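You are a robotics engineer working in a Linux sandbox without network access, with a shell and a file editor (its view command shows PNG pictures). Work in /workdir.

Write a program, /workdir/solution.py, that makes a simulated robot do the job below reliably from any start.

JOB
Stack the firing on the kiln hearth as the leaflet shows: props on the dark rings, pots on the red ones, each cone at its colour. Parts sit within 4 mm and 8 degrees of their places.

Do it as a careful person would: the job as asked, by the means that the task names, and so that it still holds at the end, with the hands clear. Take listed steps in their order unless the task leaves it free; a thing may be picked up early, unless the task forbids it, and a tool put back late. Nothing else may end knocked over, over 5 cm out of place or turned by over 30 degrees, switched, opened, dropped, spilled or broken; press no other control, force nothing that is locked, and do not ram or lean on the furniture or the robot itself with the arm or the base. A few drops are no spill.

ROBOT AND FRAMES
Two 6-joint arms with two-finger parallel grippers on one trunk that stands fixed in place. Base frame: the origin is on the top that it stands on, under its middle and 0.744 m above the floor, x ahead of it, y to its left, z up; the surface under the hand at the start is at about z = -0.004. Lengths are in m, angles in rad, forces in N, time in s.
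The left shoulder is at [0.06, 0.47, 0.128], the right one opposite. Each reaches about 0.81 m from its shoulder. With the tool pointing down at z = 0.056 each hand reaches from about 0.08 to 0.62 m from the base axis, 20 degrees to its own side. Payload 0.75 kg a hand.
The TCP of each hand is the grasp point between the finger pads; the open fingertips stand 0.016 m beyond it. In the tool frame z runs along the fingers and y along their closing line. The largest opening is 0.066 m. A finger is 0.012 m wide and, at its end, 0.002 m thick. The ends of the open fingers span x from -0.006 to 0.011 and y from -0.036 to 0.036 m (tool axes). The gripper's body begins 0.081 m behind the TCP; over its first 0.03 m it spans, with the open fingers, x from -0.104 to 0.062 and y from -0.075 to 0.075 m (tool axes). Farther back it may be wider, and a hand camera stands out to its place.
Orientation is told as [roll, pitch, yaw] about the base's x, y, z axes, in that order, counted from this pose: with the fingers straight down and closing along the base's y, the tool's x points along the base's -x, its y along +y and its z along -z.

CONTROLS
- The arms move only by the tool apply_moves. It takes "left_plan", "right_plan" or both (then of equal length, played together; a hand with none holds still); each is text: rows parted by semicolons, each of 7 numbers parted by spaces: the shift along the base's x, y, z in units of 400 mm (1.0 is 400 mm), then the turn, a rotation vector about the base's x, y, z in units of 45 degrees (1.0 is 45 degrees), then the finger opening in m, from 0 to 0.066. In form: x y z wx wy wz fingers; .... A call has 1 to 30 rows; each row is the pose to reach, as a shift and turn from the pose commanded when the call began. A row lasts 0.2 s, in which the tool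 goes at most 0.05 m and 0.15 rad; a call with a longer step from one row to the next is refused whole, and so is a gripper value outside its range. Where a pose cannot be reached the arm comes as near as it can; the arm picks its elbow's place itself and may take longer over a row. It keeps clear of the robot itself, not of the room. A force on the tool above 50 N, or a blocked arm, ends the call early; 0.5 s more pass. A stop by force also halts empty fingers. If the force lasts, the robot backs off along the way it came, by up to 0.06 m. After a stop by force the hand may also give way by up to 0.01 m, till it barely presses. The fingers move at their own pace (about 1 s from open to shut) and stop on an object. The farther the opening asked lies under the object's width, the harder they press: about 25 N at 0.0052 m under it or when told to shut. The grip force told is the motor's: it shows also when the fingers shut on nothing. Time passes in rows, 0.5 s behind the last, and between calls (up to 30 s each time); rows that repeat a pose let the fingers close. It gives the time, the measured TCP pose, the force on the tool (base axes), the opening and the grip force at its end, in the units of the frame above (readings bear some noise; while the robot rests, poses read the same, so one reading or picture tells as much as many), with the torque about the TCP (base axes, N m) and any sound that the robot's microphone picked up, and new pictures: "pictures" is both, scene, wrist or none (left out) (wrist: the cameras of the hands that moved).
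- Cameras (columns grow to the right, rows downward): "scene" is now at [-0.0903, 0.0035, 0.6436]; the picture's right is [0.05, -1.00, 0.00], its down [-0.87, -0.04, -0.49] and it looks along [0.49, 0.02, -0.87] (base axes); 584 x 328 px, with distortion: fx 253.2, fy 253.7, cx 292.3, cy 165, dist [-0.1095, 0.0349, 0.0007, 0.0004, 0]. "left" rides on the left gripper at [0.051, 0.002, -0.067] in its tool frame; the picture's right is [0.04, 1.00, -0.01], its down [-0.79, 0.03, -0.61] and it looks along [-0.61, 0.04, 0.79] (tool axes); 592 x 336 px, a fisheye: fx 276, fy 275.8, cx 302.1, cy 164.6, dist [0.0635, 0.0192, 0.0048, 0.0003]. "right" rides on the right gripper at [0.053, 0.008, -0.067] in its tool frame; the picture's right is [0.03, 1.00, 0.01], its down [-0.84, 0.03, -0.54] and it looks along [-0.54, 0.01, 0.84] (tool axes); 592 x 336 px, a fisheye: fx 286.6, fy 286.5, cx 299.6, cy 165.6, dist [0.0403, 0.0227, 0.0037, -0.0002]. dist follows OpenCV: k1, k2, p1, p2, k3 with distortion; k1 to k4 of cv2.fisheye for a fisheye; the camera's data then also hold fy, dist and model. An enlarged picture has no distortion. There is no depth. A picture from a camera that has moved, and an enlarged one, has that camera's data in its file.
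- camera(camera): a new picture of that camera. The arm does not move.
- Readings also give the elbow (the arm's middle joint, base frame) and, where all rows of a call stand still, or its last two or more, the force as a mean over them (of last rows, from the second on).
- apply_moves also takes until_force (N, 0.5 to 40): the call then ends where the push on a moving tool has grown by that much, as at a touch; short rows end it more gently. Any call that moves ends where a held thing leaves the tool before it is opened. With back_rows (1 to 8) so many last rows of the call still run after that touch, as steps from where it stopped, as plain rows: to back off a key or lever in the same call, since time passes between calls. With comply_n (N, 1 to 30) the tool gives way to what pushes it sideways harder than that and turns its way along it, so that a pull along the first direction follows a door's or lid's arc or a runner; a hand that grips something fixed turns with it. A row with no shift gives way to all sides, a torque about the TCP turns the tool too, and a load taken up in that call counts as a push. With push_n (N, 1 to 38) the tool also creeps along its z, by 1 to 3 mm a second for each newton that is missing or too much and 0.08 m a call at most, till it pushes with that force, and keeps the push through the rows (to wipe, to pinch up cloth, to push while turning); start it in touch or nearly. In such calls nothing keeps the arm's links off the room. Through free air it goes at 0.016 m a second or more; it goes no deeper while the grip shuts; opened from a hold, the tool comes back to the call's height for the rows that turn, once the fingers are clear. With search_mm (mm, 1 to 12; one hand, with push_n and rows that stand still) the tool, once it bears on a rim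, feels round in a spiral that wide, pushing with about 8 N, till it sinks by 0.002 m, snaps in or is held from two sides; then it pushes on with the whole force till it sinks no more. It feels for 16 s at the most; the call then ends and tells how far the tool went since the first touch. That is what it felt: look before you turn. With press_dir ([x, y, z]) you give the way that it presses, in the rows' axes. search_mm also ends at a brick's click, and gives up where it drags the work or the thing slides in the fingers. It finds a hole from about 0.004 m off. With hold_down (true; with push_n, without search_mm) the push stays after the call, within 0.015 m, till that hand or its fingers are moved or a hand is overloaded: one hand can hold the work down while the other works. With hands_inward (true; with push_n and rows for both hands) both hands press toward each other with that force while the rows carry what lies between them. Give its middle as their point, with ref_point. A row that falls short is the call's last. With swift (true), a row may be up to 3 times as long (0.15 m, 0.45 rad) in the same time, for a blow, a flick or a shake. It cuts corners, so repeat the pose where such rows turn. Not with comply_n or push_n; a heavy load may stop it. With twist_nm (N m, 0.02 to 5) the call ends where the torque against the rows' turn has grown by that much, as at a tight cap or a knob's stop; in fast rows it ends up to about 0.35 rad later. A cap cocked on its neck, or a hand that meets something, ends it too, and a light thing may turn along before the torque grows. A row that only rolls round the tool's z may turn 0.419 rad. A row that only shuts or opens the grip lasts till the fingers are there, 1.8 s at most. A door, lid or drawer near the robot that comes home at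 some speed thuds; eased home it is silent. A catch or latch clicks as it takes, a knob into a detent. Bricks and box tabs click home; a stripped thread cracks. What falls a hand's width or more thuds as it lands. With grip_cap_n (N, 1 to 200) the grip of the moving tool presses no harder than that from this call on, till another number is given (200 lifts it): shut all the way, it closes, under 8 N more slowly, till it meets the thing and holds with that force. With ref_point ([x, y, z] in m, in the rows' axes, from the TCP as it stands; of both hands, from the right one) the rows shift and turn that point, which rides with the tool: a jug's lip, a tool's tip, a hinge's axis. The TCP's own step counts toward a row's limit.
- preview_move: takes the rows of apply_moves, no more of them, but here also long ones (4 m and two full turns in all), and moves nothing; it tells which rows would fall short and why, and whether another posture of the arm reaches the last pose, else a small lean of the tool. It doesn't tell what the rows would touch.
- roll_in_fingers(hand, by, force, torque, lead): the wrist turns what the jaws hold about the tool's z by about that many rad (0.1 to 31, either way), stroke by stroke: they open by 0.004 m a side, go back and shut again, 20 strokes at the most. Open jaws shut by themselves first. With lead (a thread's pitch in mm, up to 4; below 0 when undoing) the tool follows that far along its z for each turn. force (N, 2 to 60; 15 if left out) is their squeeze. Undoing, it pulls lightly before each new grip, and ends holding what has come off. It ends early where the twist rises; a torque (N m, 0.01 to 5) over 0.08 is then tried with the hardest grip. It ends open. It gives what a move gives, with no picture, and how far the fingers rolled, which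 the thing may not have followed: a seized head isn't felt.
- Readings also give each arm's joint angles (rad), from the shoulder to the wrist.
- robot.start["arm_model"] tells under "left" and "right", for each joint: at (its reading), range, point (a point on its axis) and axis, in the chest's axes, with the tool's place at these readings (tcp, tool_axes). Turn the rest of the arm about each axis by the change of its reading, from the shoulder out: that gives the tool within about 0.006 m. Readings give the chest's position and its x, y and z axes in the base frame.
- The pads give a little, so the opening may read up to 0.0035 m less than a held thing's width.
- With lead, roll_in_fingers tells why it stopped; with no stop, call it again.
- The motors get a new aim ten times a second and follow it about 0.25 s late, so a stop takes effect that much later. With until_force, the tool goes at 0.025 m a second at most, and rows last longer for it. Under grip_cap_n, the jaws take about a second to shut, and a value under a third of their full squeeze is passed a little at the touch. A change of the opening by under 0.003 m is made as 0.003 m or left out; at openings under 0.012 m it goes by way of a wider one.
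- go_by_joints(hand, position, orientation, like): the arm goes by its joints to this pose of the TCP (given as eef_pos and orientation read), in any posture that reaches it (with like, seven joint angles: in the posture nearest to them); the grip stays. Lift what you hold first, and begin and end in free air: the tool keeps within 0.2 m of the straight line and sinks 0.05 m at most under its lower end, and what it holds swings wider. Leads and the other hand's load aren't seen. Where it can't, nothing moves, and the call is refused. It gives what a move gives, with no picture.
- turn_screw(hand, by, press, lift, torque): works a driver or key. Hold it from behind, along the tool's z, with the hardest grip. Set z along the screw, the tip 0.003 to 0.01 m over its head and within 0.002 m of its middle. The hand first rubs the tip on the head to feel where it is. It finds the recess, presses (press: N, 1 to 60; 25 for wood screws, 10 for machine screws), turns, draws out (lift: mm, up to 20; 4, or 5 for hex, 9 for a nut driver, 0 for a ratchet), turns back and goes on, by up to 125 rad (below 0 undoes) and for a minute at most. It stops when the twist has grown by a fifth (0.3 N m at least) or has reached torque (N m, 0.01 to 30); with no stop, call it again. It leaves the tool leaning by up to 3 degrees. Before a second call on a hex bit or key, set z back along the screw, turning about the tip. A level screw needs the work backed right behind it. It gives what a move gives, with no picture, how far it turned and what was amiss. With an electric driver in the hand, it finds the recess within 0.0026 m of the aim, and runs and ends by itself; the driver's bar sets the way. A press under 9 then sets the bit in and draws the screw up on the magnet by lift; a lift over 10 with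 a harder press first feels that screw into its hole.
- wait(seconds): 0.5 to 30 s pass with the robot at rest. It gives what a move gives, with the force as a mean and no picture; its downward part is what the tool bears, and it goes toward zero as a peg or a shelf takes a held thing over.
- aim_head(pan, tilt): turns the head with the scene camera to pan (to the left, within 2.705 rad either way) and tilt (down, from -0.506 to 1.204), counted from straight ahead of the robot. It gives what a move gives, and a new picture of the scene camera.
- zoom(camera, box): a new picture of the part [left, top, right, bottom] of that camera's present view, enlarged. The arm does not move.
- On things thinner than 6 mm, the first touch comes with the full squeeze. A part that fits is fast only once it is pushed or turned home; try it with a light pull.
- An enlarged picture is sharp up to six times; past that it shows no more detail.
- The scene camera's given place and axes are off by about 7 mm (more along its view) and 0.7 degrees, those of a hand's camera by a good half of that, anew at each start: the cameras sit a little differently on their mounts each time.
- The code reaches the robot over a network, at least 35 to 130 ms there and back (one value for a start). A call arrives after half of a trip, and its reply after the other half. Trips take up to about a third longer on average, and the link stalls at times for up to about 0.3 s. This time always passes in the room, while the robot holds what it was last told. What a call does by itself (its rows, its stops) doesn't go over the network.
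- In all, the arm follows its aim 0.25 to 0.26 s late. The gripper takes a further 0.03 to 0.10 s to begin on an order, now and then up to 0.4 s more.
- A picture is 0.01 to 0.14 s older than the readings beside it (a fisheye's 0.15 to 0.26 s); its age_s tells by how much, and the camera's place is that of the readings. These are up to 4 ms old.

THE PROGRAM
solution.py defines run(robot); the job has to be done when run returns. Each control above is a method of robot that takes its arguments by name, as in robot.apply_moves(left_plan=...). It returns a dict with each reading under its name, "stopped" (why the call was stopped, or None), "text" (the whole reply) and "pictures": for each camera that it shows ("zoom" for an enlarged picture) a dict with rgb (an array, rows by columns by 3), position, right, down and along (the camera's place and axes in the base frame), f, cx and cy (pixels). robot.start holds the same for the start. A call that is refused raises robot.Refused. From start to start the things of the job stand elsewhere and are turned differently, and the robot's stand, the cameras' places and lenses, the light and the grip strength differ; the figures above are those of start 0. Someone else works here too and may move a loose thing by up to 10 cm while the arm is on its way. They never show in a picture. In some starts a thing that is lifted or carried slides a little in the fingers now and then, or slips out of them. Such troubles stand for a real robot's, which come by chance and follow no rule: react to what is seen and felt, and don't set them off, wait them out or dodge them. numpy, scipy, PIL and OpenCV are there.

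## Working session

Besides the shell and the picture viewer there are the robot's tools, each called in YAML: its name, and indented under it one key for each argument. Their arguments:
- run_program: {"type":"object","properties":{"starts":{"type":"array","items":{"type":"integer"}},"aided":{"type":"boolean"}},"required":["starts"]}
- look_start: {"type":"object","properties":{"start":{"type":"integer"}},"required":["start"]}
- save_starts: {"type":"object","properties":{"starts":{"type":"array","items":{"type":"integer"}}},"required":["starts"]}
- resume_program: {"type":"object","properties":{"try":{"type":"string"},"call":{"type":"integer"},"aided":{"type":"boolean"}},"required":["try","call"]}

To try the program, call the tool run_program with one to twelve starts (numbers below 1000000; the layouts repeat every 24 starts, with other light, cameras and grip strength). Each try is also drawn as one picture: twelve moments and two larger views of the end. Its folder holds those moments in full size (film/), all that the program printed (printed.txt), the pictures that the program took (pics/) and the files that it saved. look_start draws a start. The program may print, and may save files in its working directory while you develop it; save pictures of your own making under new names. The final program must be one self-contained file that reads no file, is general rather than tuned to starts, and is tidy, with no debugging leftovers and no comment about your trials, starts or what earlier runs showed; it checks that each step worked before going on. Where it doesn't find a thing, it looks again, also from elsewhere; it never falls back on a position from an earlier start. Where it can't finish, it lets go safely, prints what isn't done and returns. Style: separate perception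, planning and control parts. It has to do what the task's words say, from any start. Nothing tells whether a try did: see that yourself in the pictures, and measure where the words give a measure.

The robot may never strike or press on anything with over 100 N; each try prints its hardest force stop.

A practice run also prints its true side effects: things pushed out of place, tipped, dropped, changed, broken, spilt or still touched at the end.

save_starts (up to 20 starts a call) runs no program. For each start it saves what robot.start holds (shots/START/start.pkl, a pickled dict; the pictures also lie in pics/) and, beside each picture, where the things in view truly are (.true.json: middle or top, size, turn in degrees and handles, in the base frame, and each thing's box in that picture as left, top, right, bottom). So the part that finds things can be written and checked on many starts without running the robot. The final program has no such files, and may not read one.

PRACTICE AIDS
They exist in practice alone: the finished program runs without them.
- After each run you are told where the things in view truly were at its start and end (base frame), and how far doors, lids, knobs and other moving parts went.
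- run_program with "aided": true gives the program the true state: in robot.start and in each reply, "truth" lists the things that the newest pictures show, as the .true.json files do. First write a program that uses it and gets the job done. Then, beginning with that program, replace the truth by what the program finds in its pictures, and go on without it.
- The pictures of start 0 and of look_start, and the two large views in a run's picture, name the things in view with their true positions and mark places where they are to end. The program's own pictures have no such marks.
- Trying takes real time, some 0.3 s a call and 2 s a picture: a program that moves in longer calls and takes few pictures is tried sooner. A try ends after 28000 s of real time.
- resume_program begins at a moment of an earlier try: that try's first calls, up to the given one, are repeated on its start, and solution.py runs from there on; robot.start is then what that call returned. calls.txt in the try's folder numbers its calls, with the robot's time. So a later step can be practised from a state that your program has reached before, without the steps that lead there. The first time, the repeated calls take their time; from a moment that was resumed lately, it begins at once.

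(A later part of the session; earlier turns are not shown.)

```bash
cd /workdir && cat src/22_world.py src/23_calibration.py
```

```text
# How far off a part may be: at first, after several tries, and once it bears others.
PLAY, LATE_PLAY, FULL_PLAY = (2.9 * MM, 5 * DEG), (3.3 * MM, 6 * DEG), (3.8 * MM, 7 * DEG)


class Trouble(Exception):
    """A step did not work out."""


class World:
    """What is known of the table and of the things on it."""

    def __init__(self, view):
        """Take stock from a view of the whole table; this also corrects the view's camera."""
        self.hearth, self.scale = find_hearth(view)
        if self.hearth.score < FOUND:
            raise Trouble('the hearth is not to be seen')
        level_camera(view, [self.hearth])
        self.shapes = {kind: kind.build(self.scale) for kind in (HEARTH,) + SHELVES + SMALL_KINDS}
        self.leaflet, self.parts = find_leaflet(view, self.hearth), []
        self.last_seen, self.refuted = {}, []
        self.steps = leaflet_steps()
        self.seats = [seat for step in self.steps for seat in step]
        self.discover_shelves(Finder(view))
        self.white = Finder(view).light([self.hearth] + self.parts)
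        self.discover(view, self.white)
        level_camera(view, [self.hearth] + [part for part in self.parts
                                            if part.kind not in SHELVES and part.score > 0.8])
        self.white = Finder(view).light([self.hearth] + self.parts)
        self.revise(view, self.parts)
        self.discover(view, self.white)
        self.rack = [replace(part, pose=upright(*apply(part.pose, (0, side * 0.03, 0))[:2], self.table + 5 * MM,
                                                yaw_of(part.pose)))
                     for part in self.parts if part.kind in SHELVES for side in SIDES]

    @property
    def table(self):
        return self.hearth.pose[2, 3]

    def besides(self, *excluded):
        return [thing for thing in [self.hearth, self.leaflet] + self.parts + ROBOT_BODY if thing not in excluded]

    def base(self, seat):
        """The thing that bears a seat, or will do so."""
        return self.hearth if seat.base is None else self.occupant(seat.base) or self.phantom(seat.base)

    def offset(self, seat):
        return pose(np.array(seat.offset) * MM * self.scale)

    def plumb(self, seat):
        """Where a seat would be if everything beneath it sat exactly right."""
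        return self.hearth.pose if seat is None else self.plumb(seat.base) @ self.offset(seat)

    def places(self, seat):
        """A seat as its base has it; on a shelf, the part should also stand plumb over the hearth."""
        base = self.base(seat)
        return [base.pose @ self.offset(seat)] + ([self.plumb(seat)] if base.kind in SHELVES else [])

    def goal(self, seat):
        places = self.places(seat)
        return nudged(places[0], 0.4 * step_between(places[0], places[-1]))

    def phantom(self, seat):
        return Thing(seat.kind, self.shapes[seat.kind], self.goal(seat))

    def occupant(self, seat):
        """The part of the right kind that is at or about a seat, or None."""
        place = self.plumb(seat)[:3, 3]
        return next((part for part in self.parts
                     if part.kind is seat.kind and length(part.pose[:3, 3] - place) < 0.03), None)

    def riders(self, part):
        """The stacked parts that stand on a part."""
        seats = [seat for seat in self.seats if seat.base and seat.base.kind is part.kind]
        return [rider for rider in map(self.occupant, seats) if rider and self.occupant(seats[0].base) is part]

    def misfit(self, seat):
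        """By how far, and by what angle, the part at a seat is off; a shelf counts by its ends."""
        part, places = self.occupant(seat), np.array(self.places(seat))
        ends = np.outer(SIDES, (0.1 * (part.kind in SHELVES), 0, 0))
        angle = tilt_of(part.pose) if part.kind.round else length(step_between(places, part.pose)[:, 3:]).max()
        return np.array([length(apply_each(places, ends) - apply(part.pose, ends)).max(), angle])

    def is_filled(self, seat):
        part = self.occupant(seat)
        if part is None:
            return False
        return all(self.misfit(seat) < (FULL_PLAY if self.riders(part) else LATE_PLAY if seat.tries > 2 else PLAY))

    def unfilled(self, seats):
        return [seat for seat in seats if not self.is_filled(seat)]

    def open_steps(self):
        """The steps whose parts are not built over yet."""
        roofs = [index for index, step in enumerate(self.steps) if step[0].kind in SHELVES and self.occupant(step[0])]
        return self.steps[max(roofs, default=0):]

    def pending(self):
        """The seats that are to be filled next."""
        return next(filter(None, map(self.unfilled, self.open_steps())), [])

    def uppermost(self):
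        """The stacked parts that are not built over."""
        return [self.occupant(seat) for step in self.open_steps() for seat in step if self.occupant(seat)]

    def loose(self):
        seated = [self.occupant(seat) for seat in self.seats]
        return [part for part in self.parts if part not in seated]

    def seat_for(self, part):
        return next(seat for seat in self.seats if seat.kind is part.kind and self.occupant(seat) in (None, part))

    def to_come(self, seat):
        """What will have been added to the stack by the time of a seat's step."""
        return [self.phantom(other) for other in self.seats[:self.seats.index(seat)]
                if other.kind is not seat.kind and not self.occupant(other)]

    def ledges(self):
        """Spots along the edges of the top shelf, once that is up; there a hand can come from low down."""
        shelves = [part for part in self.uppermost() if part.kind is GREY]
        return [spot for shelf in shelves for spot in apply(shelf.pose, np.array(LEDGE_SPOTS) * MM * self.scale)]

    def missing(self):
        """How many parts of each kind are not known."""
        counts = {kind: kind.count - sum(part.kind is kind for part in self.parts) for kind in SHELVES + SMALL_KINDS}
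        return {kind: count for kind, count in counts.items() if count > 0}

    def faith(self, find):
        """A find's credit, less something for each time that a hand came there and saw no such part."""
        return credit(find) - 0.1 * sum(other.kind is find.kind and overlap(find, other) for other in self.refuted)

    def discover_seated(self, view, white, screens):
        for seat in self.seats:
            if seat.kind in self.missing() and seat in self.pending() and not self.occupant(seat):
                find = Finder(view, white, self.besides() + screens).again(self.phantom(seat), 0.015, 0)
                self.parts += [find] if find.score > LIKELY else []

    def discover_shelves(self, finder):
        for kind in self.missing():
            if kind in SHELVES:
                shelf = finder.shelf(standing(kind, self.shapes[kind], (0.35, 0), self.table + 0.01), 0.55)
                self.parts += [shelf] if shelf.score > FOUND else []

    def discover(self, view, white, screens=()):
        """Add the missing parts that a view shows."""
        def finder():
            return Finder(view, white, self.besides() + list(screens))

        self.discover_seated(view, white, list(screens))
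        self.discover_shelves(Finder(view, white, screens))
        floors = [Floor(self.table, on_open_table)]
        floors += [top_of(thing) for thing in self.besides() if thing.kind in (HEARTH,) + SHELVES]
        for needed, floor in [(SURE, floors[0]), *product((LIKELY, FOUND), floors)]:
            finds = [find for kind, count in self.missing().items() if kind not in SHELVES
                     for find in self.search(finder(), kind, count, floor)]
            for find in sorted(finds, key=self.faith, reverse=True):
                if find.kind in self.missing() and not any(overlap(find, thing) for thing in self.besides()):
                    find = finder().refine(find, 2 * MM, 0)
                    self.parts += [find] if self.faith(find) > needed else []

    def search(self, finder, kind, count, floor):
        """Candidates for small parts of one kind that stand on a floor, or else lie there."""
        def stood(point):
            return finder.near(standing(kind, shape, point, floor.level), shape.extent, 0)

        def fallen(point):
            return best(finder.near(side, shape.extent, MM, 0.03) for side in lying(kind, shape, point, floor.level))

        shape, finds = self.shapes[kind], []
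        seeds = finder.seeds(kind, floor, shape.height / 2, 40)
        for match, points, enough in ((stood, seeds, SURE), (fallen, seeds[:count + 20], LIKELY)):
            for point in points:
                settled = [find for find in finds if self.faith(find) > enough]
                spot = Thing(kind, shape, upright(*point[:2], floor.level))
                if len(settled) < count and not any(overlap(spot, part) for part in self.parts + settled):
                    find = match(point)
                    finds += [] if any(overlap(find, other) for other in settled) else [find]
        return [find for find in finds if credit(find) > 0.4]

    def revise(self, view, parts):
        """Correct the places of parts from a view of the scene camera, and forget those that are gone."""
        for part in [*filter(self.riders, parts), *reversed(parts)]:
            loose = part in self.loose()
            finder = Finder(view, self.white if loose else None, self.besides(part))
            if finder.outline(part).exposure < 0.45:
                continue
            if part.kind in SHELVES and loose:
                seen = finder.shelf([part], 8 * MM)
            else:
                seen = finder.again(part, 8 * MM, 0)
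            if seen.score < FOUND and not loose:
                seen = finder.askew(part, 0.025)
            if seen.score > FOUND:
                part.score = seen.score
                self.relocate(part, seen.pose @ inverse(part.pose))
            elif not self.riders(part):
                self.forget(part)

    def relocate(self, part, motion):
        for rider in self.riders(part):
            self.relocate(rider, motion)
        part.pose = motion @ part.pose

    def read_tabs(self, view, holder):
        """Give each socket of the holder to the cone of its tab's colour; in doubt, go by the leaflet."""
        def agreement(kinds):
            return np.sum(hues * [kind.colour[1:] for kind in kinds]) + 0.02 * (kinds == CONES)

        tabs = apply(holder.pose, np.array([(TAB_X, y, HOLDER_TOP) for _, y in SOCKET_SPOTS]) * MM * self.scale)
        hues = colour_features(view.sample(view.project(tabs)))[:, 1:]
        for seat, kind in zip(self.steps[-1], max(permutations(CONES), key=agreement)):
            seat.kind = kind

    def forget(self, part):
        self.parts.remove(part)
        self.last_seen[part.kind] = part.middle

    def refute(self, part):
        """Note that a hand's camera has not found a part; one in the stack is left for the head to judge."""
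        if part in self.loose():
            self.forget(part)
            self.refuted.append(part)

    def rescale(self, hearth_pose, scale):
        """Move and stretch everything with the hearth; returns what this does to any pose."""
        stretch, to_hearth = scale / self.scale, inverse(self.hearth.pose)

        def carry(matrix):
            local = to_hearth @ matrix
            return hearth_pose @ pose(local[:3, 3] * stretch, local[:3, :3])

        self.scale, self.shapes = scale, {kind: kind.build(scale) for kind in self.shapes}
        for thing in self.besides(*ROBOT_BODY) + self.rack:
            thing.pose, thing.shape = carry(thing.pose), self.shapes.get(thing.kind, thing.shape)
        return carry
@dataclass
class Sighting:
    """Joint readings, and the hand camera's pose in the hearth's frame as its picture showed it."""
    angles: np.ndarray
    camera: np.ndarray


def calibrate(world, arms, sightings, mounts):
    """Find each arm's true kinematics and camera mount, and the true place and size of the hearth.

    mounts holds each camera's pose on its hand as the fingertips show it. Returns the
    (linkage, mount) of each arm, the hearth's pose and the scale."""
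    hearth_spread = [0.015, 0.015, 0.015, 0.03, 0.03]
    arm_spread = [0.02, 0.01, 0.01, 0.05, 0.05, 0.05] + [0.007, 0.007, 0.002, 0.006, 0.006] + [0.005] * 6
    spread = np.array(hearth_spread + arm_spread * len(arms))

    def unpack(values):
        values = values * spread
        models = [(Linkage(nudged(arm.nominal.shoulder, np.r_[own[6:11], 0]), own[:6]), nudged(arm.mount, own[11:]))
                  for arm, own in zip(arms, values[5:].reshape(len(arms), -1))]
        return models, nudged(world.hearth.pose, np.r_[values[:3], 0, 0, values[3]]), world.scale * (1 + values[4])

    def misses(values):
        models, hearth, scale = unpack(values)
        rows = [values]
        for arm, (linkage, mount) in zip(arms, models):
            seen = np.array([sighting.camera for sighting in sightings[arm]])
            seen = hearth @ pose(seen[:, :3, 3] * scale / world.scale, seen[:, :3, :3]) @ inverse(mount)
            hands = linkage.hand(np.array([sighting.angles for sighting in sightings[arm]]))
            rows.append(step_between(hands, seen) / ([0.6 * MM] * 3 + [0.003] * 3))
            rows += [(apply(inverse(shown), PINCH) - apply(inverse(mount), PINCH)) / [0.3 * MM, 0.3 * MM, 1.5 * MM]
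                     for shown in mounts[arm]]
        return np.concatenate([np.ravel(row) for row in rows])

    return unpack(least_squares(misses, least_squares(misses, np.zeros(len(spread)), loss='soft_l1').x,
                                loss='cauchy', f_scale=3).x)
```

```bash
cd /workdir && cat src/30_planning.py src/40_control.py
```

```text
# ======================================================================================
# Planning: grips, routes and the choice of the next move
# ======================================================================================

LEANS = np.array([0, 10, 20, 30, 40, 45, 50, 60, 70, 90, 110, 120, 130, 135, 140, 160, 180]) * DEG
LEANS = np.r_[-LEANS[-2:0:-1], LEANS]
STEEPEST, STEEPEST_AT_LEDGE = 56 * DEG, 78 * DEG
CANTS = np.array([-11, -5, 0, 5, 11]) * DEG
HOVER, STAND_OFF, ROOMY, WARY = 0.02, 0.065, 0.025, 0.04
MIDWAY = (0.15, 0.0)
AWKWARD, DEAD_END = 12, 50
PUSH_LENGTH, PUSH_HEIGHT, PUSH_OPENING = 0.06, 6 * MM, 4 * MM


def backed(hand, distance):
    return hand @ pose(-distance * UP)


def clearance(poses, balls, things, cap=ROOMY):
    """For each pose, how near the balls (x, y, z, radius) that ride on it come to any thing."""
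    points, least = apply_each(poses, balls[:, :3]), np.full((len(poses), len(balls)), cap)
    radii, slack = np.broadcast_to(balls[:, 3], least.shape), cap + balls[:, 3].max()
    low, high = points.min((0, 1)), points.max((0, 1))
    for thing in things:
        corners = thing.corners
        bounds = corners.min(0) - slack, corners.max(0) + slack
        if (bounds[0] < high).all() and (bounds[1] > low).all():
            near = np.ones(least.shape, bool)
            for axis in range(3):
                near &= (points[..., axis] > bounds[0][axis]) & (points[..., axis] < bounds[1][axis])
            distances = thing.shape.distance(apply(inverse(thing.pose), points[near])) - radii[near]
            least[near] = np.minimum(least[near], distances)
    return least.min(1)


def lowest(poses, balls):
    return (apply_each(poses, balls[:, :3])[..., 2] - balls[:, 3]).min(1)


def as_balls(points):
    return np.c_[points, np.zeros(len(points))]


def finger_balls(opening):
    return as_balls(np.concatenate([points + [0, side * opening / 2, 0] for side, points in zip(SIDES, FINGER_POINTS)]))


OPEN_HAND = np.concatenate([HAND_BALLS, finger_balls(WIDEST)])


@dataclass
class Move:
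    """One arm takes a part to a seat or aside, or pushes it; grip is the hand's pose in the part's frame."""
    cost: float
    arm: object = None
    part: Thing = None
    grip: np.ndarray = None
    goal: np.ndarray = None
    seat: Seat = None
    pushing: bool = False


def cheapest(moves):
    return min(moves, key=lambda move: move.cost, default=Move(np.inf))


def awkwardness(angles, room, leans):
    """A cost for little room, for a leaning hand and for joints that come near their limits."""
    cramp = 0.15 / (0.05 + leeway(angles).min(0).clip(0)) + 0.06 * angles[0, :, 5] ** 2
    return 0.03 / np.maximum(room, MM) + (leans / 0.45) ** 2 + cramp


def camera_dip(hands):
    """How far hands lean toward the side of their camera, which then sees flat things edge on."""
    return np.maximum(-hands[:, 2, 0], 0)


def handiest(costs):
    return costs[0] < costs.min() + 6


def waypoints(ends, shoulder):
    """Batches of poses near the ends of a way: first above them and toward the shoulder, then all about them."""
    inward = unit((shoulder[:3, 3] - ends[:, :3, 3]) * [1, 1, 0])
    yield np.array([shifted(end, rise * UP + pull * way) for end, way in zip(ends, inward)
                    for rise in (0.03, 0.06, 0.1, 0.16, 0.24) for pull in (0, 0.03, 0.1, 0.22)])
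    for steps in np.random.default_rng(0).normal((0, 0, 1, 0, 0, 0), (1, 1, 0.7, 2, 2, 2), (3, 60, 6)):
        yield np.array([nudged(end, size * step) for end in ends for step, size in zip(steps, cycle((0.02, 0.04, 0.1)))])


def shortest_way(nodes, penalty):
    """The indices of the joint angles to pass from the first to the second, or None.

    A leg's penalty is reckoned only once the leg is part of the best way so far."""
    costs, checked = length((nodes[:, None] - nodes) * LEVERS) + 0.04, set()
    while True:
        totals, before = dijkstra(costs, indices=0, return_predecessors=True)
        if np.isinf(totals[1]):
            return None
        way = [1]
        while way[0] != 0:
            way.insert(0, before[way[0]])
        fresh = set(zip(way, way[1:])) - checked
        if not fresh:
            return way
        for start, end in fresh:
            costs[start, end] += penalty(nodes[start], nodes[end])
        checked |= fresh


class Planner:
    """Chooses moves and ways. failures holds poses of the hand that are better not tried again."""

    def __init__(self, world, arms):
        self.world, self.arms = world, arms
        self.failures = []

    def width(self, part):
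        return part.kind.grip[1] * MM * self.world.scale

    def opening(self, part):
        return min(self.width(part) + 17 * MM, WIDEST)

    def grips(self, part):
        """Poses of the hand in a part's frame, by the closing line of the fingers and by lean."""
        spins = np.pi / 2 + all_round(24 if part.kind.round else 4 if part.kind in CONES else 2)
        cants = [0] if part.kind.round or part.kind in SHELVES else CANTS
        lines = np.array([rot_z(spin) @ rot_x(cant) for spin, cant in product(spins, cants)])
        low = part.kind in CONES and part.fallen
        height, lift, depth = (CONE_FOOT / 2, 0, 0.5) if low else (part.kind.grip[0], 5, 2.5)
        heights = (height * self.world.scale + lift * np.abs(np.sin(LEANS) * np.cos(LEANS))) * MM
        heights = heights + np.abs(lines[:, 2:, 1]) * self.width(part) / 2
        points = heights[..., None] * UP + depth * MM * np.sin(LEANS)[:, None] * lines[:, None, :, 0]
        return pose(points, lines[:, None] @ pointing(0, LEANS)) @ pose(-PINCH)

    def room(self, arm, angles, opening, things, spared=-2 * MM):
        """How near the arm comes to anything along ways of joint angles, which run down the first axis.

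        The fingers are not kept off things that end less than spared above their tips."""
        forearms, hands = arm.linkage.links(angles.reshape(-1, 6))
        level = (hands @ pose(PINCH))[:, 2, 3].min() + spared
        tall = [thing for thing in things if thing.corners[:, 2].max() > level]
        gaps = [clearance(hands, finger_balls(opening), tall), clearance(hands, HAND_BALLS, things) - 2 * MM,
                lowest(hands, HAND_BALLS) - self.world.table - 2 * MM, clearance(forearms, FOREARM_BALLS, things)]
        return np.reshape(gaps, (-1, angles.shape[1])).min(0)

    def grip_costs(self, arm, part, placements, grips, things, wanted=True, least=3 * MM):
        """How awkward each grip is at each placement of a part; infinite where it cannot be had."""
        hands = (np.array(placements)[:, None, None] @ grips).reshape(-1, 4, 4)
        leans, costs = np.arccos(-hands[:, 2, 2].clip(-1, 1)), np.full(len(hands), np.inf)
        wanted = np.tile(np.broadcast_to(wanted, grips.shape[:-2]).ravel(), len(placements))
        foot = apply(placements[0], part.shape.hull)[:, 2].min()
        at_ledge = part.kind in CONES and foot > self.world.table + 0.1
        usable = np.flatnonzero(wanted & (leans < (STEEPEST_AT_LEDGE if at_ledge else STEEPEST)))
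        if part.kind not in SHELVES:
            usable = usable[lowest(hands[usable], finger_balls(self.opening(part))) > foot + least - 2.5 * MM]
        angles = arm.linkage.angles(np.array([hands[usable], shifted(hands[usable], HOVER * UP)]
                                             + [backed(hands[usable], share * STAND_OFF) for share in (0.45, 1)]))
        reachable = leeway(angles).min(0) > 0
        usable, angles = usable[reachable], angles[:, reachable]
        if len(usable):
            room = self.room(arm, angles, self.opening(part), things, 0.03 if part.kind in SHELVES else -2 * MM)
            costs[usable] = np.where(room < least, np.inf, awkwardness(angles, room, leans[usable]))
            costs[usable] += 200 * (WARY - clearance(hands[usable], OPEN_HAND, ROBOT_BODY, WARY))
            costs[usable] += 12 * (part.kind in SHELVES) * camera_dip(hands[usable]) ** 2
            for failure in self.failures:
                costs[usable] += 3 * (length(step_between(failure, hands[usable]) / ([0.03] * 3 + [0.45] * 3)) < 1)
        askew = (grips[..., 2, 1] / 0.08) ** 2 + (0 if part.kind.round else 4 * grips[..., 1, 1] ** 2)
        return costs.reshape((len(placements),) + grips.shape[:-2]) + askew

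    def taking(self, arm, part, placements, things, wanted=True):
        grips = self.grips(part)
        if part.kind in SHELVES + (HOLDER,):
            own = clearance(grips.reshape(-1, 4, 4), HAND_BALLS, [replace(part, pose=pose())])
            wanted = wanted & (own > 4 * MM).reshape(grips.shape[:2])
        return self.grip_costs(arm, part, placements, grips, things, wanted)

    def putting(self, arm, part, placements, things, wanted=np.ones((1, 1), bool)):
        """Like taking(), but a round part may be put down turned any way."""
        if part.kind.round:
            return self.taking(arm, part, placements, things, wanted.any(0)).min(1, keepdims=True)
        return self.taking(arm, part, placements, things, wanted)

    def release(self, arm, part, grip, goals):
        """The handiest of some goals for a part that is in the hand; a round one may be turned."""
        spins = pose(rotation=rot_z(all_round(48 if part.kind.round else 1)))
        goals, things = [goal @ spin for goal in goals for spin in spins], self.world.besides(part)
        costs = self.grip_costs(arm, part, goals, grip[None, None], things, least=-2 * MM) if goals else np.inf
        if np.isinf(np.min(costs)):
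            raise Trouble(f'the {part.kind.name} cannot be put down as it is held')
        return goals[costs.argmin()]

    def refuge(self, arm, part, grip):
        """A free place on the table for a part that is in the hand: upright, or else as it hangs."""
        with suppress(Trouble):
            return self.release(arm, part, grip, [goal for goals in self.free_places(part) for goal in goals])
        hanging = pointing(all_round(12), 0) @ grip[:3, :3].T
        return self.release(arm, part, grip, [goal for spot in self.free_spots(part)
                                              for goal in part.shape.resting(hanging, spot)])

    def clutter(self, part):
        return self.world.besides(part) + self.world.rack + BASE_PLATES

    def free_spots(self, part, avoided=()):
        """Roomy points on the table, those between the arms first."""
        grid = np.array(list(product(np.arange(0.03, 0.48, 0.015), np.arange(-0.42, 0.33, 0.015), [self.world.table])))
        breadth = part.shape.half[1] - 0.015 if part.kind in SHELVES else part.shape.radius
        room = clearance(pose(grid), as_balls([0.01 * UP]), self.clutter(part), 0.13) - breadth
        for thing in avoided:
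            room[length(grid - thing.middle) < 0.14] = 0
        merit = np.where(room > 0.022, np.minimum(room, 0.06) - 0.12 * length(grid[:, :2] - MIDWAY), -np.inf)
        spots = []
        while len(spots) < 10 and np.isfinite(merit.max()):
            spots.append(grid[merit.argmax()])
            merit[length(grid - spots[-1]) < 0.055] = -np.inf
        return spots

    def free_places(self, part, avoided=()):
        """For each free spot, the ways in which a part can stand there."""
        for spot in self.free_spots(part, avoided):
            goals = upright(*spot, all_round(1 if part.kind.round else 12))
            goals = goals[clearance(goals, as_balls(part.shape.skin), self.clutter(part)) > 0.01]
            if len(goals):
                yield goals

    def move_from(self, costs, arm, part, goals):
        index = np.unravel_index(costs.argmin(), costs.shape)
        return Move(costs[index], arm, part, self.grips(part)[index[1:]], goals[index[0]])

    def direct(self, part, seat):
        things, goals = self.world.besides(part), [self.world.goal(seat)]
        return replace(cheapest(
            self.move_from(self.taking(arm, part, [part.pose], things) + self.putting(arm, part, goals, things), arm, part, goals)
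            for arm in self.arms), seat=seat)

    def aside(self, part, seat, avoided=()):
        """The best move to a free spot, for going on to a seat from there."""
        things = self.world.besides(part)
        later = things + self.world.to_come(seat)
        takes = {arm: self.taking(arm, part, [part.pose], things) for arm in self.arms}
        puts = {arm: self.putting(arm, part, [self.world.goal(seat)], later) for arm in self.arms}
        moves = []
        for goals in self.free_places(part, avoided):
            onward = [(self.taking(arm, part, goals, later, handiest(put)) + put).min((1, 2), keepdims=True)
                      for arm, put in puts.items()]
            for arm, take in takes.items():
                costs = take + self.putting(arm, part, goals, things, handiest(take)) + np.min(onward, 0).clip(0, DEAD_END)
                moves.append(self.move_from(costs, arm, part, goals))
        return cheapest(moves)

    def stand_up(self, part):
        """The best move that turns a fallen part toward upright, or else lays it where that can be done."""
        def placements(angles, spots):
            rotations = np.concatenate([rot_z(all_round(12)) @ turn(angle * axis) for angle in angles])
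            return np.concatenate([part.shape.resting(rotations @ part.pose[:3, :3], spot) for spot in spots])

        things, tilt, spots = self.world.besides(part), tilt_of(part.pose), self.free_spots(part)[:6]
        axis = unit(np.cross(part.pose[:3, 2], UP)) if tilt < 170 * DEG else part.pose[:3, 0]
        if part.kind in CONES and self.world.ledges():
            turned = placements([tilt], self.world.ledges())
        else:
            other = tilt - np.pi if part.kind in PROPS else min(tilt - 8 * DEG, 85 * DEG)
            turned = placements([min(tilt, 93 * DEG), other], spots)
        rises = (part.pose @ self.grips(part))[..., 2, :]
        level = (np.abs(rises[..., 1]) < 0.3) & (rises[..., 2] < -np.cos(STEEPEST))
        toppling = 15 * length(turned[:, None, None, :2, 2]) * (tilt < 135 * DEG)
        takes = {arm: self.taking(arm, part, [part.pose], things) for arm in self.arms}
        puts = {arm: self.taking(arm, part, turned, things, level) + toppling for arm in self.arms}
        moves = [self.move_from(takes[arm] + puts[arm], arm, part, turned) for arm in self.arms]
        for spot in spots:
            laid = placements([0], [spot])
            onward = np.min([self.taking(arm, part, laid, things, np.isfinite(put).any(0)) + put.min(0)
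                             for arm, put in puts.items()], (0, 2, 3))[:, None, None]
            for arm, take in takes.items():
                costs = take + self.taking(arm, part, laid, things, handiest(take)) + onward + 2
                moves.append(self.move_from(costs, arm, part, laid))
        return cheapest(moves)

    def remove(self, part):
        """A move that gets a part to a free spot and upright, or makes room for that."""
        move = self.stand_up(part) if part.fallen else self.aside(part, self.world.seat_for(part))
< truncated lines 282-358 >
            raise Trouble(f'the {base.kind.name} cannot be unloaded')
        return move

    def next_move(self, seats):
        """The next move toward filling some seats."""
        taken = [seat for seat in seats if self.world.occupant(seat)]
        if taken and self.world.riders(self.world.occupant(taken[0])):
            return self.unload(self.world.occupant(taken[0]))
        seat = taken[0] if taken else self.first_seat(seats)
        parts = [self.world.occupant(seat)] if taken else [part for part in self.world.loose() if part.kind is seat.kind]
        rivals = [seat] + [other for other in seats if other.kind is seat.kind and other is not seat]
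        moves = [[self.direct(part, rival) for part in parts] for rival in rivals[:len(parts)]]
        if not moves:
            raise Trouble(f'no {seat.kind.name} is to be found')
        move = moves[0][linear_sum_assignment([[min(move.cost, 15) for move in row] for row in moves])[1][0]]
        if move.cost > AWKWARD:
            move = cheapest(moves[0] + [self.aside(part, seat) for part in parts])
        for hemmed in (parts, [replace(parts[0], pose=upright(*MIDWAY, self.world.table))]):
            if move.cost > DEAD_END:
                move = cheapest([move] + [self.unblock(part) for part in hemmed])
        if np.isinf(move.cost):
            raise Trouble(f'no {seat.kind.name} can be taken to its place')
        return move

    def route(self, arm, goal, opening, load=None, ignored=()):
        """Joint angles to pass, one after the other, on a clear way to a pose of the hand.

        load holds points, in the hand's frame, of what it carries."""
        ends, things = np.array([arm.hand, goal]), self.world.besides(*ignored)
        balls = np.concatenate([HAND_BALLS, finger_balls(opening)] + ([] if load is None else [as_balls(load)]))

        def room(angles):
            forearms, hands = arm.linkage.links(angles)
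            return np.array([np.minimum(clearance(hands, balls, things), clearance(forearms, FOREARM_BALLS, things)),
                             np.minimum(lowest(hands, balls) - self.world.table - 0.06, ROOMY)])

        def penalty(start, end):
            angles = np.linspace(start, end, 3 + int((np.abs(end - start) * (LEVERS + 0.08)).sum() / 0.02))
            hands, found = arm.linkage.hand(angles), room(angles)
            away = length(hands[:, None, :3, 3] - ends[:, :3, 3])
            wanted = np.minimum((at_ends[:, None] + np.array([0.15, 0.7])[:, None, None] * away).min(2), ROOMY)
            if found[0].min() < min(at_ends[0].min() - MM, 4 * MM):
                return np.inf
            return 40 * np.maximum(wanted - found - MM, 0).max()

        nodes = np.array([arm.angles, arm.linkage.angles(goal)])
        at_ends = room(nodes)
        for hands in waypoints(ends, arm.linkage.shoulder):
            vias = arm.linkage.angles(hands)
            nodes = np.r_[nodes, vias[(leeway(vias) > 0) & (room(vias)[0] > 5 * MM)]]
            way = shortest_way(nodes, penalty)
            if way:
                return nodes[way[1:]]
        raise Trouble(f'there is no clear way for the {arm.name} arm')

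    def vantage(self, arm, target, yaw, distance, height, lean):
        """A safe pose of the hand, about as given, from which its camera sees a point; or None."""
        hand = pose(np.r_[target[:2] - distance * rot_z(yaw)[:2, 0], height], pointing(yaw, lean))
        inward = unit((arm.linkage.shoulder[:3, 3] - hand[:3, 3]) * [1, 1, 0])
        for pull in np.arange(0, 0.25, 0.02):
            position = hand[:3, 3] + pull * inward
            hands = pose([position], pointing(np.arctan2(*(target - position)[1::-1]), lean))
            if leeway(arm.linkage.angles(hands)) > 0.12 and clearance(hands, OPEN_HAND, self.world.besides(), 0.06) > 0.05:
                return hands[0]
        return None
# ======================================================================================
# Control: the cameras and the arms
# ======================================================================================

ROW_SHIFT, ROW_TURN, CALL_ROWS, CALL_TURN = 0.04, 0.115, 30, 2.0


def camera_pose(picture):
    axes = np.array([picture['right'], picture['down'], picture['along']]).T
    return pose(picture['position'], Rotation.from_matrix(axes).as_matrix())


class Camera:
    """Takes enlarged pictures, as these have no distortion."""

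    def __init__(self, robot, name):
        self.robot, self.name, self.lens = robot, name, robot.start['pictures'][name]

    def pixels(self, slopes):
        """Where rays, given as x / z and y / z, lie in the camera's plain picture."""
        lens, radius = self.lens, length(slopes)[:, None] + 1e-9
        angle = np.arctan(radius) if lens['model'] == 'fisheye' else radius
        bent = angle * (1 + lens['dist'][0] * angle ** 2 + lens['dist'][1] * angle ** 4)
        return slopes * bent / radius * [lens['f'], lens['fy']] + [lens['cx'], lens['cy']]

    def zoom(self, centre, half):
        """A view that reaches about so far to either side of a ray, with the camera's pose as read."""
        size = np.array(self.lens['rgb'].shape[1::-1])
        left, middle, right = self.pixels(np.array(centre) + [[-half, 0], [0, 0], [half, 0]])
        row = np.clip(middle[1], 20, size[1] - 20)
        rise = min(row, size[1] - row, (right[0] - left[0]) * size[1] / size[0] / 2)
        box = [np.clip(left[0], 0, size[0] - 40), row - rise, np.clip(right[0], 40, size[0]), row + rise]
        picture = self.robot.zoom(camera=self.name, box=[round(edge) for edge in box])['pictures']['zoom']
        return View(picture['rgb'], picture['f'], (picture['cx'], picture['cy']), camera_pose(picture))

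    def frame(self, camera, points, margin, aspect=1.0):
        """A view of points and a margin around them, from a known camera pose."""
        local = apply(inverse(camera), points)
        depth = np.maximum(local[:, 2:], 0.04)
        low, high = ((local[:, :2] - margin) / depth).min(0), ((local[:, :2] + margin) / depth).max(0)
        low, high = np.clip([low, high], -1.4, 1.4)
        view = self.zoom((low + high) / 2, max(*(high - low) * [1, aspect] / 2, 0.15))
        view.camera = camera
        return view


class Head:
    """The scene camera, which is aimed at the table once and then stays."""

    def __init__(self, robot):
        self.robot, self.camera = robot, Camera(robot, 'scene')
        self.pose = self.downward = None

    def aim(self, pan):
        self.robot.aim_head(pan=pan, tilt=1.08)
        self.pose = camera_pose(self.robot.camera(camera='scene')['pictures']['scene'])
        self.downward = inverse(self.pose) @ pose(self.pose[:3, 3], LOOKING_DOWN)

    def survey(self):
        """The whole table in one sharp view, as if the camera looked straight down."""
        tiles = [self.camera.zoom(centre, 0.34) for centre in product((-0.55, 0, 0.55), (-0.36, 0, 0.34))]
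        for tile in tiles:
            tile.camera = self.pose
        x, y, z = self.pose[:3, 3]
        return merge(tiles, self.pose @ self.downward, 750, np.array([y - 0.7, x - 0.85]) / z,
                     np.array([y + 0.66, x + 0.1]) / z)

    def look(self, points, margin):
        return self.camera.frame(self.pose, points, margin, 1.8)

    def glance(self):
        """The whole table in one coarse view."""
        view = self.camera.zoom((0, 0), 1.0)
        view.camera = self.pose
        return view


class Arm:
    """One arm with its gripper and its camera.

    Friction leaves each joint short of its command, on the side that it comes from. So the
    commands lead by that lag, and what remains of it after a move is remembered for the next."""

    def __init__(self, robot, name, side):
        self.robot, self.name, self.side, self.state = robot, name, side, robot.start
        self.nominal = self.linkage = Linkage(pose((0.06, side * 0.47, 0.128)))
        self.rest = pose((0.3, side * 0.5, 0.28), pointing(0, 0))
        self.camera, self.white = Camera(robot, name), None
        self.mount = inverse(self.reading) @ camera_pose(self.camera.lens)
        self.command, self.in_step, self.opening, self.laden = self.reading, False, WIDEST, False
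        self.rising, self.lag_errors = np.zeros(6, int), np.zeros((2, 6))

    @property
    def reading(self):
        rotation = Rotation.from_euler('xyz', self.state[f'{self.name}_orientation']).as_matrix()
        return pose(self.state[f'{self.name}_eef_pos'], rotation @ pointing(0, 0))

    @property
    def angles(self):
        return self.nominal.angles(self.reading)

    @property
    def hand(self):
        """Where the hand truly is."""
        return self.linkage.hand(self.angles)

    @property
    def gap(self):
        return self.state[f'{self.name}_opening']

    @property
    def holds(self):
        return self.opening == 0 and self.gap > 2 * MM

    def look(self, points, margin):
        return self.camera.frame(self.hand @ self.mount, points, margin)

    def send(self, commands, exact=True):
        """Play rows of joint commands, in as many calls as it takes."""
        hands = self.nominal.hand(np.array(commands))
        while len(hands):
            steps = step_between(self.command, hands[:CALL_ROWS])
            steps = steps[np.maximum.accumulate(length(steps[:, 3:])) < CALL_TURN]
            rows = np.c_[steps[:, :3] / 0.4, steps[:, 3:] / (45 * DEG), np.full(len(steps), self.opening)]
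            plan = '; '.join(' '.join(f'{value:.6f}' for value in row) for row in rows)
            self.state = self.robot.apply_moves(**{f'{self.name}_plan': plan})
            self.command, hands = hands[len(steps) - 1], hands[len(steps):]
            if self.state['stopped'] or (exact and 'out of reach' in self.state['text']):
                self.command, self.in_step = self.reading, False
                reason = self.state['stopped'] or 'out of reach'
                raise Trouble(f'the {self.name} arm did not get there: {reason.split(";")[0]}')

    def eased(self, start, goal, pace=1.0):
        """Rows of joint angles that start and end gently."""
        hands = self.nominal.hand(np.linspace(start, goal, 21))
        rates = 20 * step_between(hands[:-1], hands[1:])
        rows = max(length(rates[:, :3]).max() / ROW_SHIFT, length(rates[:, 3:]).max() / ROW_TURN) / pace
        ticks = np.arange(int(np.ceil(rows + min(2.5, 2.5 * rows + 0.5)))) + 0.5
        speeds = np.minimum(np.minimum(ticks, ticks[::-1]) / 2.5, 1)
        return start + np.r_[0, np.cumsum(speeds) / speeds.sum(), 1][:, None] * (goal - start)

    def lags(self, angles):
        """By how much the readings exceed the commands while the joints fall, and while they rise."""
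        laden = self.laden and self.holds
        upper, forearm, hand = np.sin(np.cumsum(angles[:, [1, 2, 4]], 1) + [0.196, 0, 0]).T
        elbow_load = laden * (0.3 * forearm + 0.2 * hand)
        torques = np.c_[0.459 * upper + 0.3 * forearm + 0.084 * hand + 0.2 * laden * upper + 0.65 * elbow_load, elbow_load]
        lags = np.tile([[[2.3, 8, 12, 2.8, 4.5, 4.5]], [[-2.7, -6, -3, -2.4, -3, -3.5]]], (len(angles), 1))
        lags[..., 1:3] += [[[61, 25]], [[20, 25]]] * torques
        return lags / 1000 + self.lag_errors[:, None]

    def strain(self):
        """How far the hand is held off its command by something other than friction."""
        falling, rising = self.nominal.angles(self.command) + self.lags(self.angles[None])[:, 0]
        return length((self.nominal.hand(np.clip(self.angles, rising, falling)) - self.reading)[:3, 3])

    def glide(self, goal, pace=1.0):
        """Move the joints together to a goal, through free air."""
        start = self.angles
        moving = np.abs(goal - start) * LEVERS > 0.25 * MM
        self.rising = np.where(moving, goal > start, self.rising)
        path = self.eased(start, goal, pace)
        falling, rising = path - self.lags(path)
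        self.send(np.where(moving, np.where(self.rising, rising, falling), self.nominal.angles(self.command)))
        errors = self.lag_errors[self.rising, range(6)] + 0.25 * moving * (self.angles - goal)
        self.lag_errors[self.rising, range(6)] = np.clip(errors, -0.02, 0.02)

    def reach(self, hand):
        """Bring the hand slowly to a pose nearby."""
        goal = self.linkage.angles(hand)
        if leeway(goal) < -0.1 or np.abs(goal - self.angles).max() > 1:
            raise Trouble(f'the {self.name} hand cannot get there')
        self.glide(goal, 0.4)

    def shift(self, offset):
        self.send(self.nominal.angles(shifted(self.command, np.outer([0.5, 1], offset))))

    def steer(self, point, target, way, tolerance, brink=0.0):
        """Lead a point of the hand along a direction to a target, in steps that keep it in line.

        It waits to be in line within a tolerance before the brink, which lies so far short of the
        target, and it gives up where it meets something. Returns what is left of the way."""
        error, unspent, patience = target - apply(self.hand, point), 0.0, 1.0
        for _ in range(30):
            ahead = error @ way
            blocked = unspent > 0.02 or (unspent > 2.5 * MM and self.strain() > 4.5 * MM)
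            if ahead < 0.8 * MM or (ahead < 2.2 * MM and unspent > 1.2 * MM) or blocked:
                break
            aside, to_brink = error - ahead * way, ahead - brink
            if length(aside) < patience * tolerance or not -MM < to_brink < 6 * MM:
                advance = max(0.45 * to_brink, 1.5 * MM)
            else:
                advance, patience = max(0.45 * (to_brink - 3 * MM), 0), 1.2 * patience
            step = 0.9 * aside + advance * way
            self.shift(step)
            before, error = error, target - apply(self.hand, point)
            unspent = 0.0 if (before - error) @ unit(step) > 0.7 * MM else unspent + length(step)
        return error

    def spread(self, opening):
        """Move the fingers alone."""
        self.opening = min(opening, WIDEST)
        self.send([self.nominal.angles(self.command)] * 3)

    def withdraw(self):
        """Go to the rest pose from any pose in free air."""
        angles = np.delete(self.state[f'{self.name}_joint angles'], 2) * [-self.side, 1, 1, -self.side, 1, -self.side]
        if angles[2] < 0.3:
            # With the wrist at its stop, an overstretched elbow can only bend the right way.
            cocked = np.r_[angles[:4], 2.21, angles[5]]
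            self.send(self.eased(angles, cocked, 0.3), exact=False)
            self.send(self.eased(cocked, np.r_[cocked[0], cocked[1] - 0.3, 0.7, cocked[3:]], 0.4), exact=False)
        self.state = self.robot.go_by_joints(hand=self.name, position=self.rest[:3, 3].tolist(), orientation=[0, 0, 0])
        self.in_step = length(self.reading[:3, 3] - self.rest[:3, 3]) < 0.03
        self.command = self.rest if self.in_step else self.reading
        if not self.in_step:
            raise Trouble(f'the {self.name} arm did not get to its rest')
```

```bash
cd /workdir && cat src/45_handling.py src/50_job.py
```

```text
def outline_points(things):
    return np.concatenate([thing.corners for thing in things])


class Handler:
    """Takes parts up and puts them down with one arm, watched by that arm's camera."""

    def __init__(self, arm, world, planner):
        self.arm, self.world, self.planner = arm, world, planner
        self.part = self.grip = None
        self.close_in = self.abroad = False

    def travel(self, hand):
        arm, load, self.abroad = self.arm, None, True
        if self.part:
            hull, skin = self.part.shape.hull, self.part.shape.skin
            load = apply(inverse(self.grip), np.r_[hull[::1 + len(hull) // 40], skin[::2]])
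        for angles in self.planner.route(arm, hand, max(arm.opening, arm.gap), load, [self.part]):
            arm.glide(angles)

    def finder(self, view, *sought):
        return Finder(view, None, self.world.besides(*sought) + fingers_at(self.arm.hand, self.arm.gap))

    def scout(self, hand):
        """Look for missing parts from a pose of the hand."""
        arm = self.arm
        arm.opening = WIDEST
        self.travel(hand)
        view = arm.camera.zoom((0, -0.4), 0.9)
        view.camera = arm.hand @ arm.mount
        self.world.discover(view, arm.white, fingers_at(arm.hand, arm.gap))
        self.retire()

    def spot(self, part, reach):
        """Correct the place of a part that is about to be taken."""
        finder = self.finder(self.arm.look(outline_points([part]), 0.02), part)
        seen = finder.again(part, reach, 1.5 * MM, 0.005 if tilt_of(part.pose) < DEG else 0.05)
        if part.fallen and seen.score < LIKELY:
            sides = lying(part.kind, part.shape, part.middle, part.corners[:, 2].min())
            other = best(finder.near(side, 0.015, 1.5 * MM, 0.05) for side in sides)
            if other.score > max(seen.score + 0.1, FOUND):
                part.pose = other.pose
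                raise Trouble(f'the {part.kind.name} lies another way')
        if seen.score < FOUND:
            self.world.refute(part)
            raise Trouble(f'the {part.kind.name} is not where it was')
        part.pose = seen.pose

    def pick(self, part, grip):
        arm = self.arm
        arm.opening = self.planner.opening(part)
        self.travel(backed(part.pose @ grip, STAND_OFF))
        self.spot(part, 0.012)
        self.close_in = True
        for slack in (2.5 * MM, 3.5 * MM, 4.5 * MM):
            arm.reach(backed(part.pose @ grip, 0.3 * STAND_OFF))
            self.spot(part, 0.004)
            hand = part.pose @ grip
            if length(arm.steer(PINCH, apply(hand, PINCH), hand[:3, 2], 1.5 * MM)) < slack:
                break
        else:
            raise Trouble(f'the fingers do not get around the {part.kind.name}')
        held = inverse(arm.hand) @ part.pose
        held[1, 3] -= apply(held @ grip, PINCH)[1]
        arm.spread(0)
        if abs(arm.gap - self.planner.width(part)) > 5 * MM:
            raise Trouble(f'the fingers did not shut on the {part.kind.name}')
        self.part, self.grip, arm.laden = part, inverse(held), part.kind in SHELVES
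        arm.reach(shifted(arm.hand, HOVER * UP))

    def inspect(self, goal, base):
        """See how the part is held over its goal; returns the goal as it is seen."""
        arm, part = self.arm, self.part
        part.pose = arm.hand @ inverse(self.grip)
        if not arm.holds:
            raise Trouble(f'the {part.kind.name} has slipped out')
        shown = [part, replace(part, pose=goal)] + ([base] if base and base.kind in SMALL_KINDS else [])
        view = arm.look(outline_points(shown), 0.025)
        seen = self.finder(view, part).held(part, arm.hand)
        if seen.score < 0.5:
            raise Trouble(f'the {part.kind.name} is not to be seen in the fingers')
        part.pose, self.grip = seen.pose, inverse(seen.pose) @ arm.hand
        if base:
            return self.finder(view, base).displacement(base, goal[:3, 3])[0] @ goal
        return goal

    def place(self, goal, base):
        """Put the part on a base, or into it; without a base, on the table."""
        arm, part = self.arm, self.part
        depth = {HOLDER: HOLDER_TOP - SOCKET_FLOOR, JAR: LID_PLUG}.get(base and base.kind, 0) * MM * self.world.scale
        tolerance = 0.6 * MM if depth else MM if base else 4 * MM
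        goal = self.planner.release(arm, part, self.grip, [goal])
        self.travel(shifted(goal @ self.grip, (depth + HOVER) * UP))
        aim = self.inspect(goal, base)
        for _ in range(8):
            arm.reach(shifted(aim @ self.grip, 0.014 * UP))
            aim = self.inspect(goal, base)
            left = arm.steer(inverse(self.grip)[:3, 3], aim[:3, 3], -UP, tolerance, depth)
            if -left[2] < 3 * MM and (depth or length(left[:2]) < 1.8 * tolerance):
                return self.let_go(goal)
        raise Trouble(f'the {part.kind.name} does not go into its place')

    def let_go(self, goal):
        part, self.part = self.part, None
        part.pose = goal
        self.arm.spread(self.planner.opening(part))

    def push(self, start, end):
        """Run the shut fingers from one pose of the hand to another."""
        self.arm.spread(PUSH_OPENING)
        self.travel(backed(start, STAND_OFF))
        self.close_in = True
        for share in (0, 0.5, 1):
            self.arm.reach(nudged(start, share * step_between(start, end)))

    def set_down(self):
        """Lower the part onto a free spot of the table until it touches."""
        goal = self.planner.refuge(self.arm, self.part, self.grip)
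        self.travel(shifted(goal @ self.grip, 2 * HOVER * UP))
        self.arm.steer(inverse(self.grip)[:3, 3], goal[:3, 3] - 2 * MM * UP, -UP, 5 * MM)
        self.let_go(goal)

    def lower_here(self):
        """As a last resort, lower what is held until it meets something, and let go."""
        arm = self.arm
        if self.part and arm.holds:
            while arm.steer(PINCH, apply(arm.hand, PINCH) - HOVER * UP, -UP, 5 * MM)[2] > -HOVER / 3:
                self.close_in = True
            self.let_go(arm.hand @ inverse(self.grip))

    def retire(self):
        """Go back to rest with empty fingers, from wherever the work has stopped."""
        arm = self.arm
        if self.part and arm.holds:
            self.set_down()
        elif self.part:
            self.part.pose = arm.hand @ inverse(self.grip)
            self.world.forget(self.part)
            self.part = None
        elif arm.holds:
            arm.spread(arm.gap + 0.017)
        if self.close_in:
            hand, self.close_in = arm.hand, False
            for distance in (0.3 * STAND_OFF, STAND_OFF):
                if leeway(arm.linkage.angles(backed(hand, distance))) > -0.1:
                    arm.reach(backed(hand, distance))
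        if self.abroad:
            self.travel(arm.rest)
            self.abroad = False
        if not arm.in_step:
            arm.withdraw()

    def carry_out(self, move):
        hands = [move.part.pose @ move.grip, move.goal @ move.grip]
        try:
            if move.pushing:
                self.push(*hands)
            else:
                self.pick(move.part, move.grip)
                self.place(move.goal, move.seat and self.world.base(move.seat))
        except Trouble:
            self.planner.failures += hands[:1 + self.arm.holds]
            raise
        self.retire()
# ======================================================================================
# The job
# ======================================================================================

# Where the left hand looks at the hearth from: yaw, distance, height and lean.
VANTAGES = [(-2.0, 0.3, 0.2, 0.3), (-1.6, 0.12, 0.17, -0.1), (-1.2, 0.3, 0.16, 0.55), (-0.6, 0.1, 0.15, 0.0),
            (0.1, 0.12, 0.16, 0.2), (-0.3, 0.15, 0.25, 0.5), (-2.7, 0.05, 0.24, -0.15)]
LOOKOUTS = [np.array([x, side * y, 0.0]) for x, y in ((0.48, 0.2), (0.42, 0.45), (0.2, 0.35), (0.05, 0.15)) for side in SIDES]
MOST_MOVES, MOST_SETBACKS = 70, 6


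class Job:
    def __init__(self, robot):
        self.troubles = (Trouble, robot.Refused)
        self.head, self.arms = Head(robot), [Arm(robot, 'left', 1), Arm(robot, 'right', -1)]
        self.world = self.planner = self.glance = None
        self.pans, self.handlers = cycle((0.0, 0.15, -0.15)), {}

    def persist(self, action):
        """Do something; where it fails, clear the arms away, look again and try anew."""
        for attempt in range(MOST_SETBACKS):
            try:
                if attempt and self.world:
                    for handler in self.handlers.values():
                        handler.retire()
                    self.take_stock()
                return action()
            except self.troubles as trouble:
                print(f'Setback: {trouble}.')
        raise Trouble('the same step has failed again and again')

    def look_around(self):
        for arm in self.arms:
            arm.withdraw()
        self.head.aim(next(self.pans))
        view = self.head.survey()
        self.world = World(view)
        self.head.pose = view.camera @ inverse(self.head.downward)
        self.glance = self.head.glance()
        self.planner = Planner(self.world, self.arms)
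        self.handlers = {arm: Handler(arm, self.world, self.planner) for arm in self.arms}

    def calibrate(self):
        sightings, mounts = {}, {}
        for arm in self.arms:
            sightings[arm], mounts[arm] = self.sight(arm)
        models, hearth, scale = calibrate(self.world, self.arms, sightings, mounts)
        for arm, model in zip(self.arms, models):
            arm.linkage, arm.mount = model
        self.head.pose = self.glance.camera = self.world.rescale(hearth, scale)(self.head.pose)
        self.check()

    def sight(self, arm):
        """Look at the hearth from several sides with a hand's camera."""
        hearth, sightings, mounts, whites = self.world.hearth, [], [], []
        for yaw, *stance in VANTAGES:
            hand = self.planner.vantage(arm, hearth.middle, arm.side * yaw, *stance)
            if hand is None:
                continue
            self.handlers[arm].travel(hand)
            view = arm.camera.zoom((0, -0.1), 1.0)
            fingers = fingers_at(inverse(arm.mount), arm.gap)
            view.camera, support = locate_camera(view, [hearth] + self.world.parts,
                                                 [(finger.shape, finger.pose) for finger in fingers], 0.32)
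            mounts.append(locate_mount(view, arm.mount, arm.gap))
            if support > 0.68:
                sightings.append(Sighting(arm.angles, inverse(hearth.pose) @ view.camera))
                fingers = fingers_at(view.camera @ inverse(arm.mount), arm.gap)
                whites.append(Finder(view, screens=[hearth] + fingers).light([hearth] + self.world.parts))
        self.handlers[arm].retire()
        if len(sightings) < 3:
            raise Trouble(f'the {arm.name} camera does not make out the hearth')
        arm.white = np.median(whites, 0)
        return sightings, [mount for mount in mounts if mount is not None]

    def take_stock(self):
        """Find anew where everything is."""
        world, view = self.world, self.head.survey()
        world.revise(view, world.loose())
        self.review(world.uppermost())
        world.discover(view, world.white)
        self.glance = self.head.glance()

    def review(self, parts):
        if parts:
            self.world.revise(self.head.look(outline_points(parts), 0.03), parts)

    def check(self, moved=None):
        """See where a part has got to, and whether any other has stirred meanwhile."""
        world, count = self.world, len(self.world.parts)
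        if moved and tilt_of(moved.pose) > DEG:
            world.forget(moved)
        self.review([moved] if moved in world.loose() else world.uppermost())
        before, self.glance = self.glance, self.head.glance()
        others = [part for part in world.loose() if part is not moved]
        if len(world.parts) < count or any(has_stirred(part, before, self.glance) for part in others):
            self.take_stock()

    def hunt(self, kind):
        """Search with the hands' cameras for a part that the head does not see."""
        world, count = self.world, self.world.missing()[kind]
        origin = world.last_seen.get(kind, world.hearth.middle)
        for place in sorted([origin] + LOOKOUTS, key=lambda point: length(point - origin)):
            arm = max(self.arms, key=lambda other: other.side * place[1])
            yaw = np.arctan2(*(place - arm.linkage.shoulder[:3, 3])[1::-1])
            hand = self.planner.vantage(arm, place, yaw, 0.02, 0.24, 0.1)
            if hand is not None:
                self.handlers[arm].scout(hand)
            if world.missing().get(kind, 0) < count:
                return

    def advance(self):
        """Make the next move; tells whether there was any left to make."""
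        world, planner = self.world, self.planner
        seats = world.pending()
        if not seats:
            return False
        if seats[0].kind in CONES and len(seats) == len(CONES):
            holder = world.base(seats[0])
            world.read_tabs(self.head.look(holder.corners, 0.01), holder)
        for kind in SHELVES + tuple({seat.kind for seat in seats}):
            if kind in world.missing():
                self.hunt(kind)
            if kind in world.missing() and kind in SHELVES:
                raise Trouble(f'the {kind.name} is not to be found, and may be in the way')
        move = planner.tidy() or planner.rescue(seats) or planner.next_move(seats)
        self.handlers[move.arm].carry_out(move)
        if move.seat:
            move.seat.tries += 1
        self.check(move.part)
        return True

    def stack(self):
        self.persist(self.look_around)
        self.persist(self.calibrate)
        for _ in range(MOST_MOVES):
            if not self.persist(self.advance):
                return
        raise Trouble('the parts do not stay in their places')

    def abandon(self, trouble):
        """Let go of everything, and tell what is not done."""
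        for handler in self.handlers.values():
            for resort in (handler.retire, handler.lower_here, handler.retire):
                with suppress(*self.troubles):
                    resort()
        steps = map(self.world.unfilled, self.world.open_steps()) if self.world else leaflet_steps()
        print(f'Stopped, as {trouble}. Not in place:', ', '.join(seat.kind.name for step in steps for seat in step))


def run(robot):
    job = Job(robot)
    try:
        job.stack()
        print('The firing is stacked.')
    except job.troubles as trouble:
        job.abandon(trouble)
```

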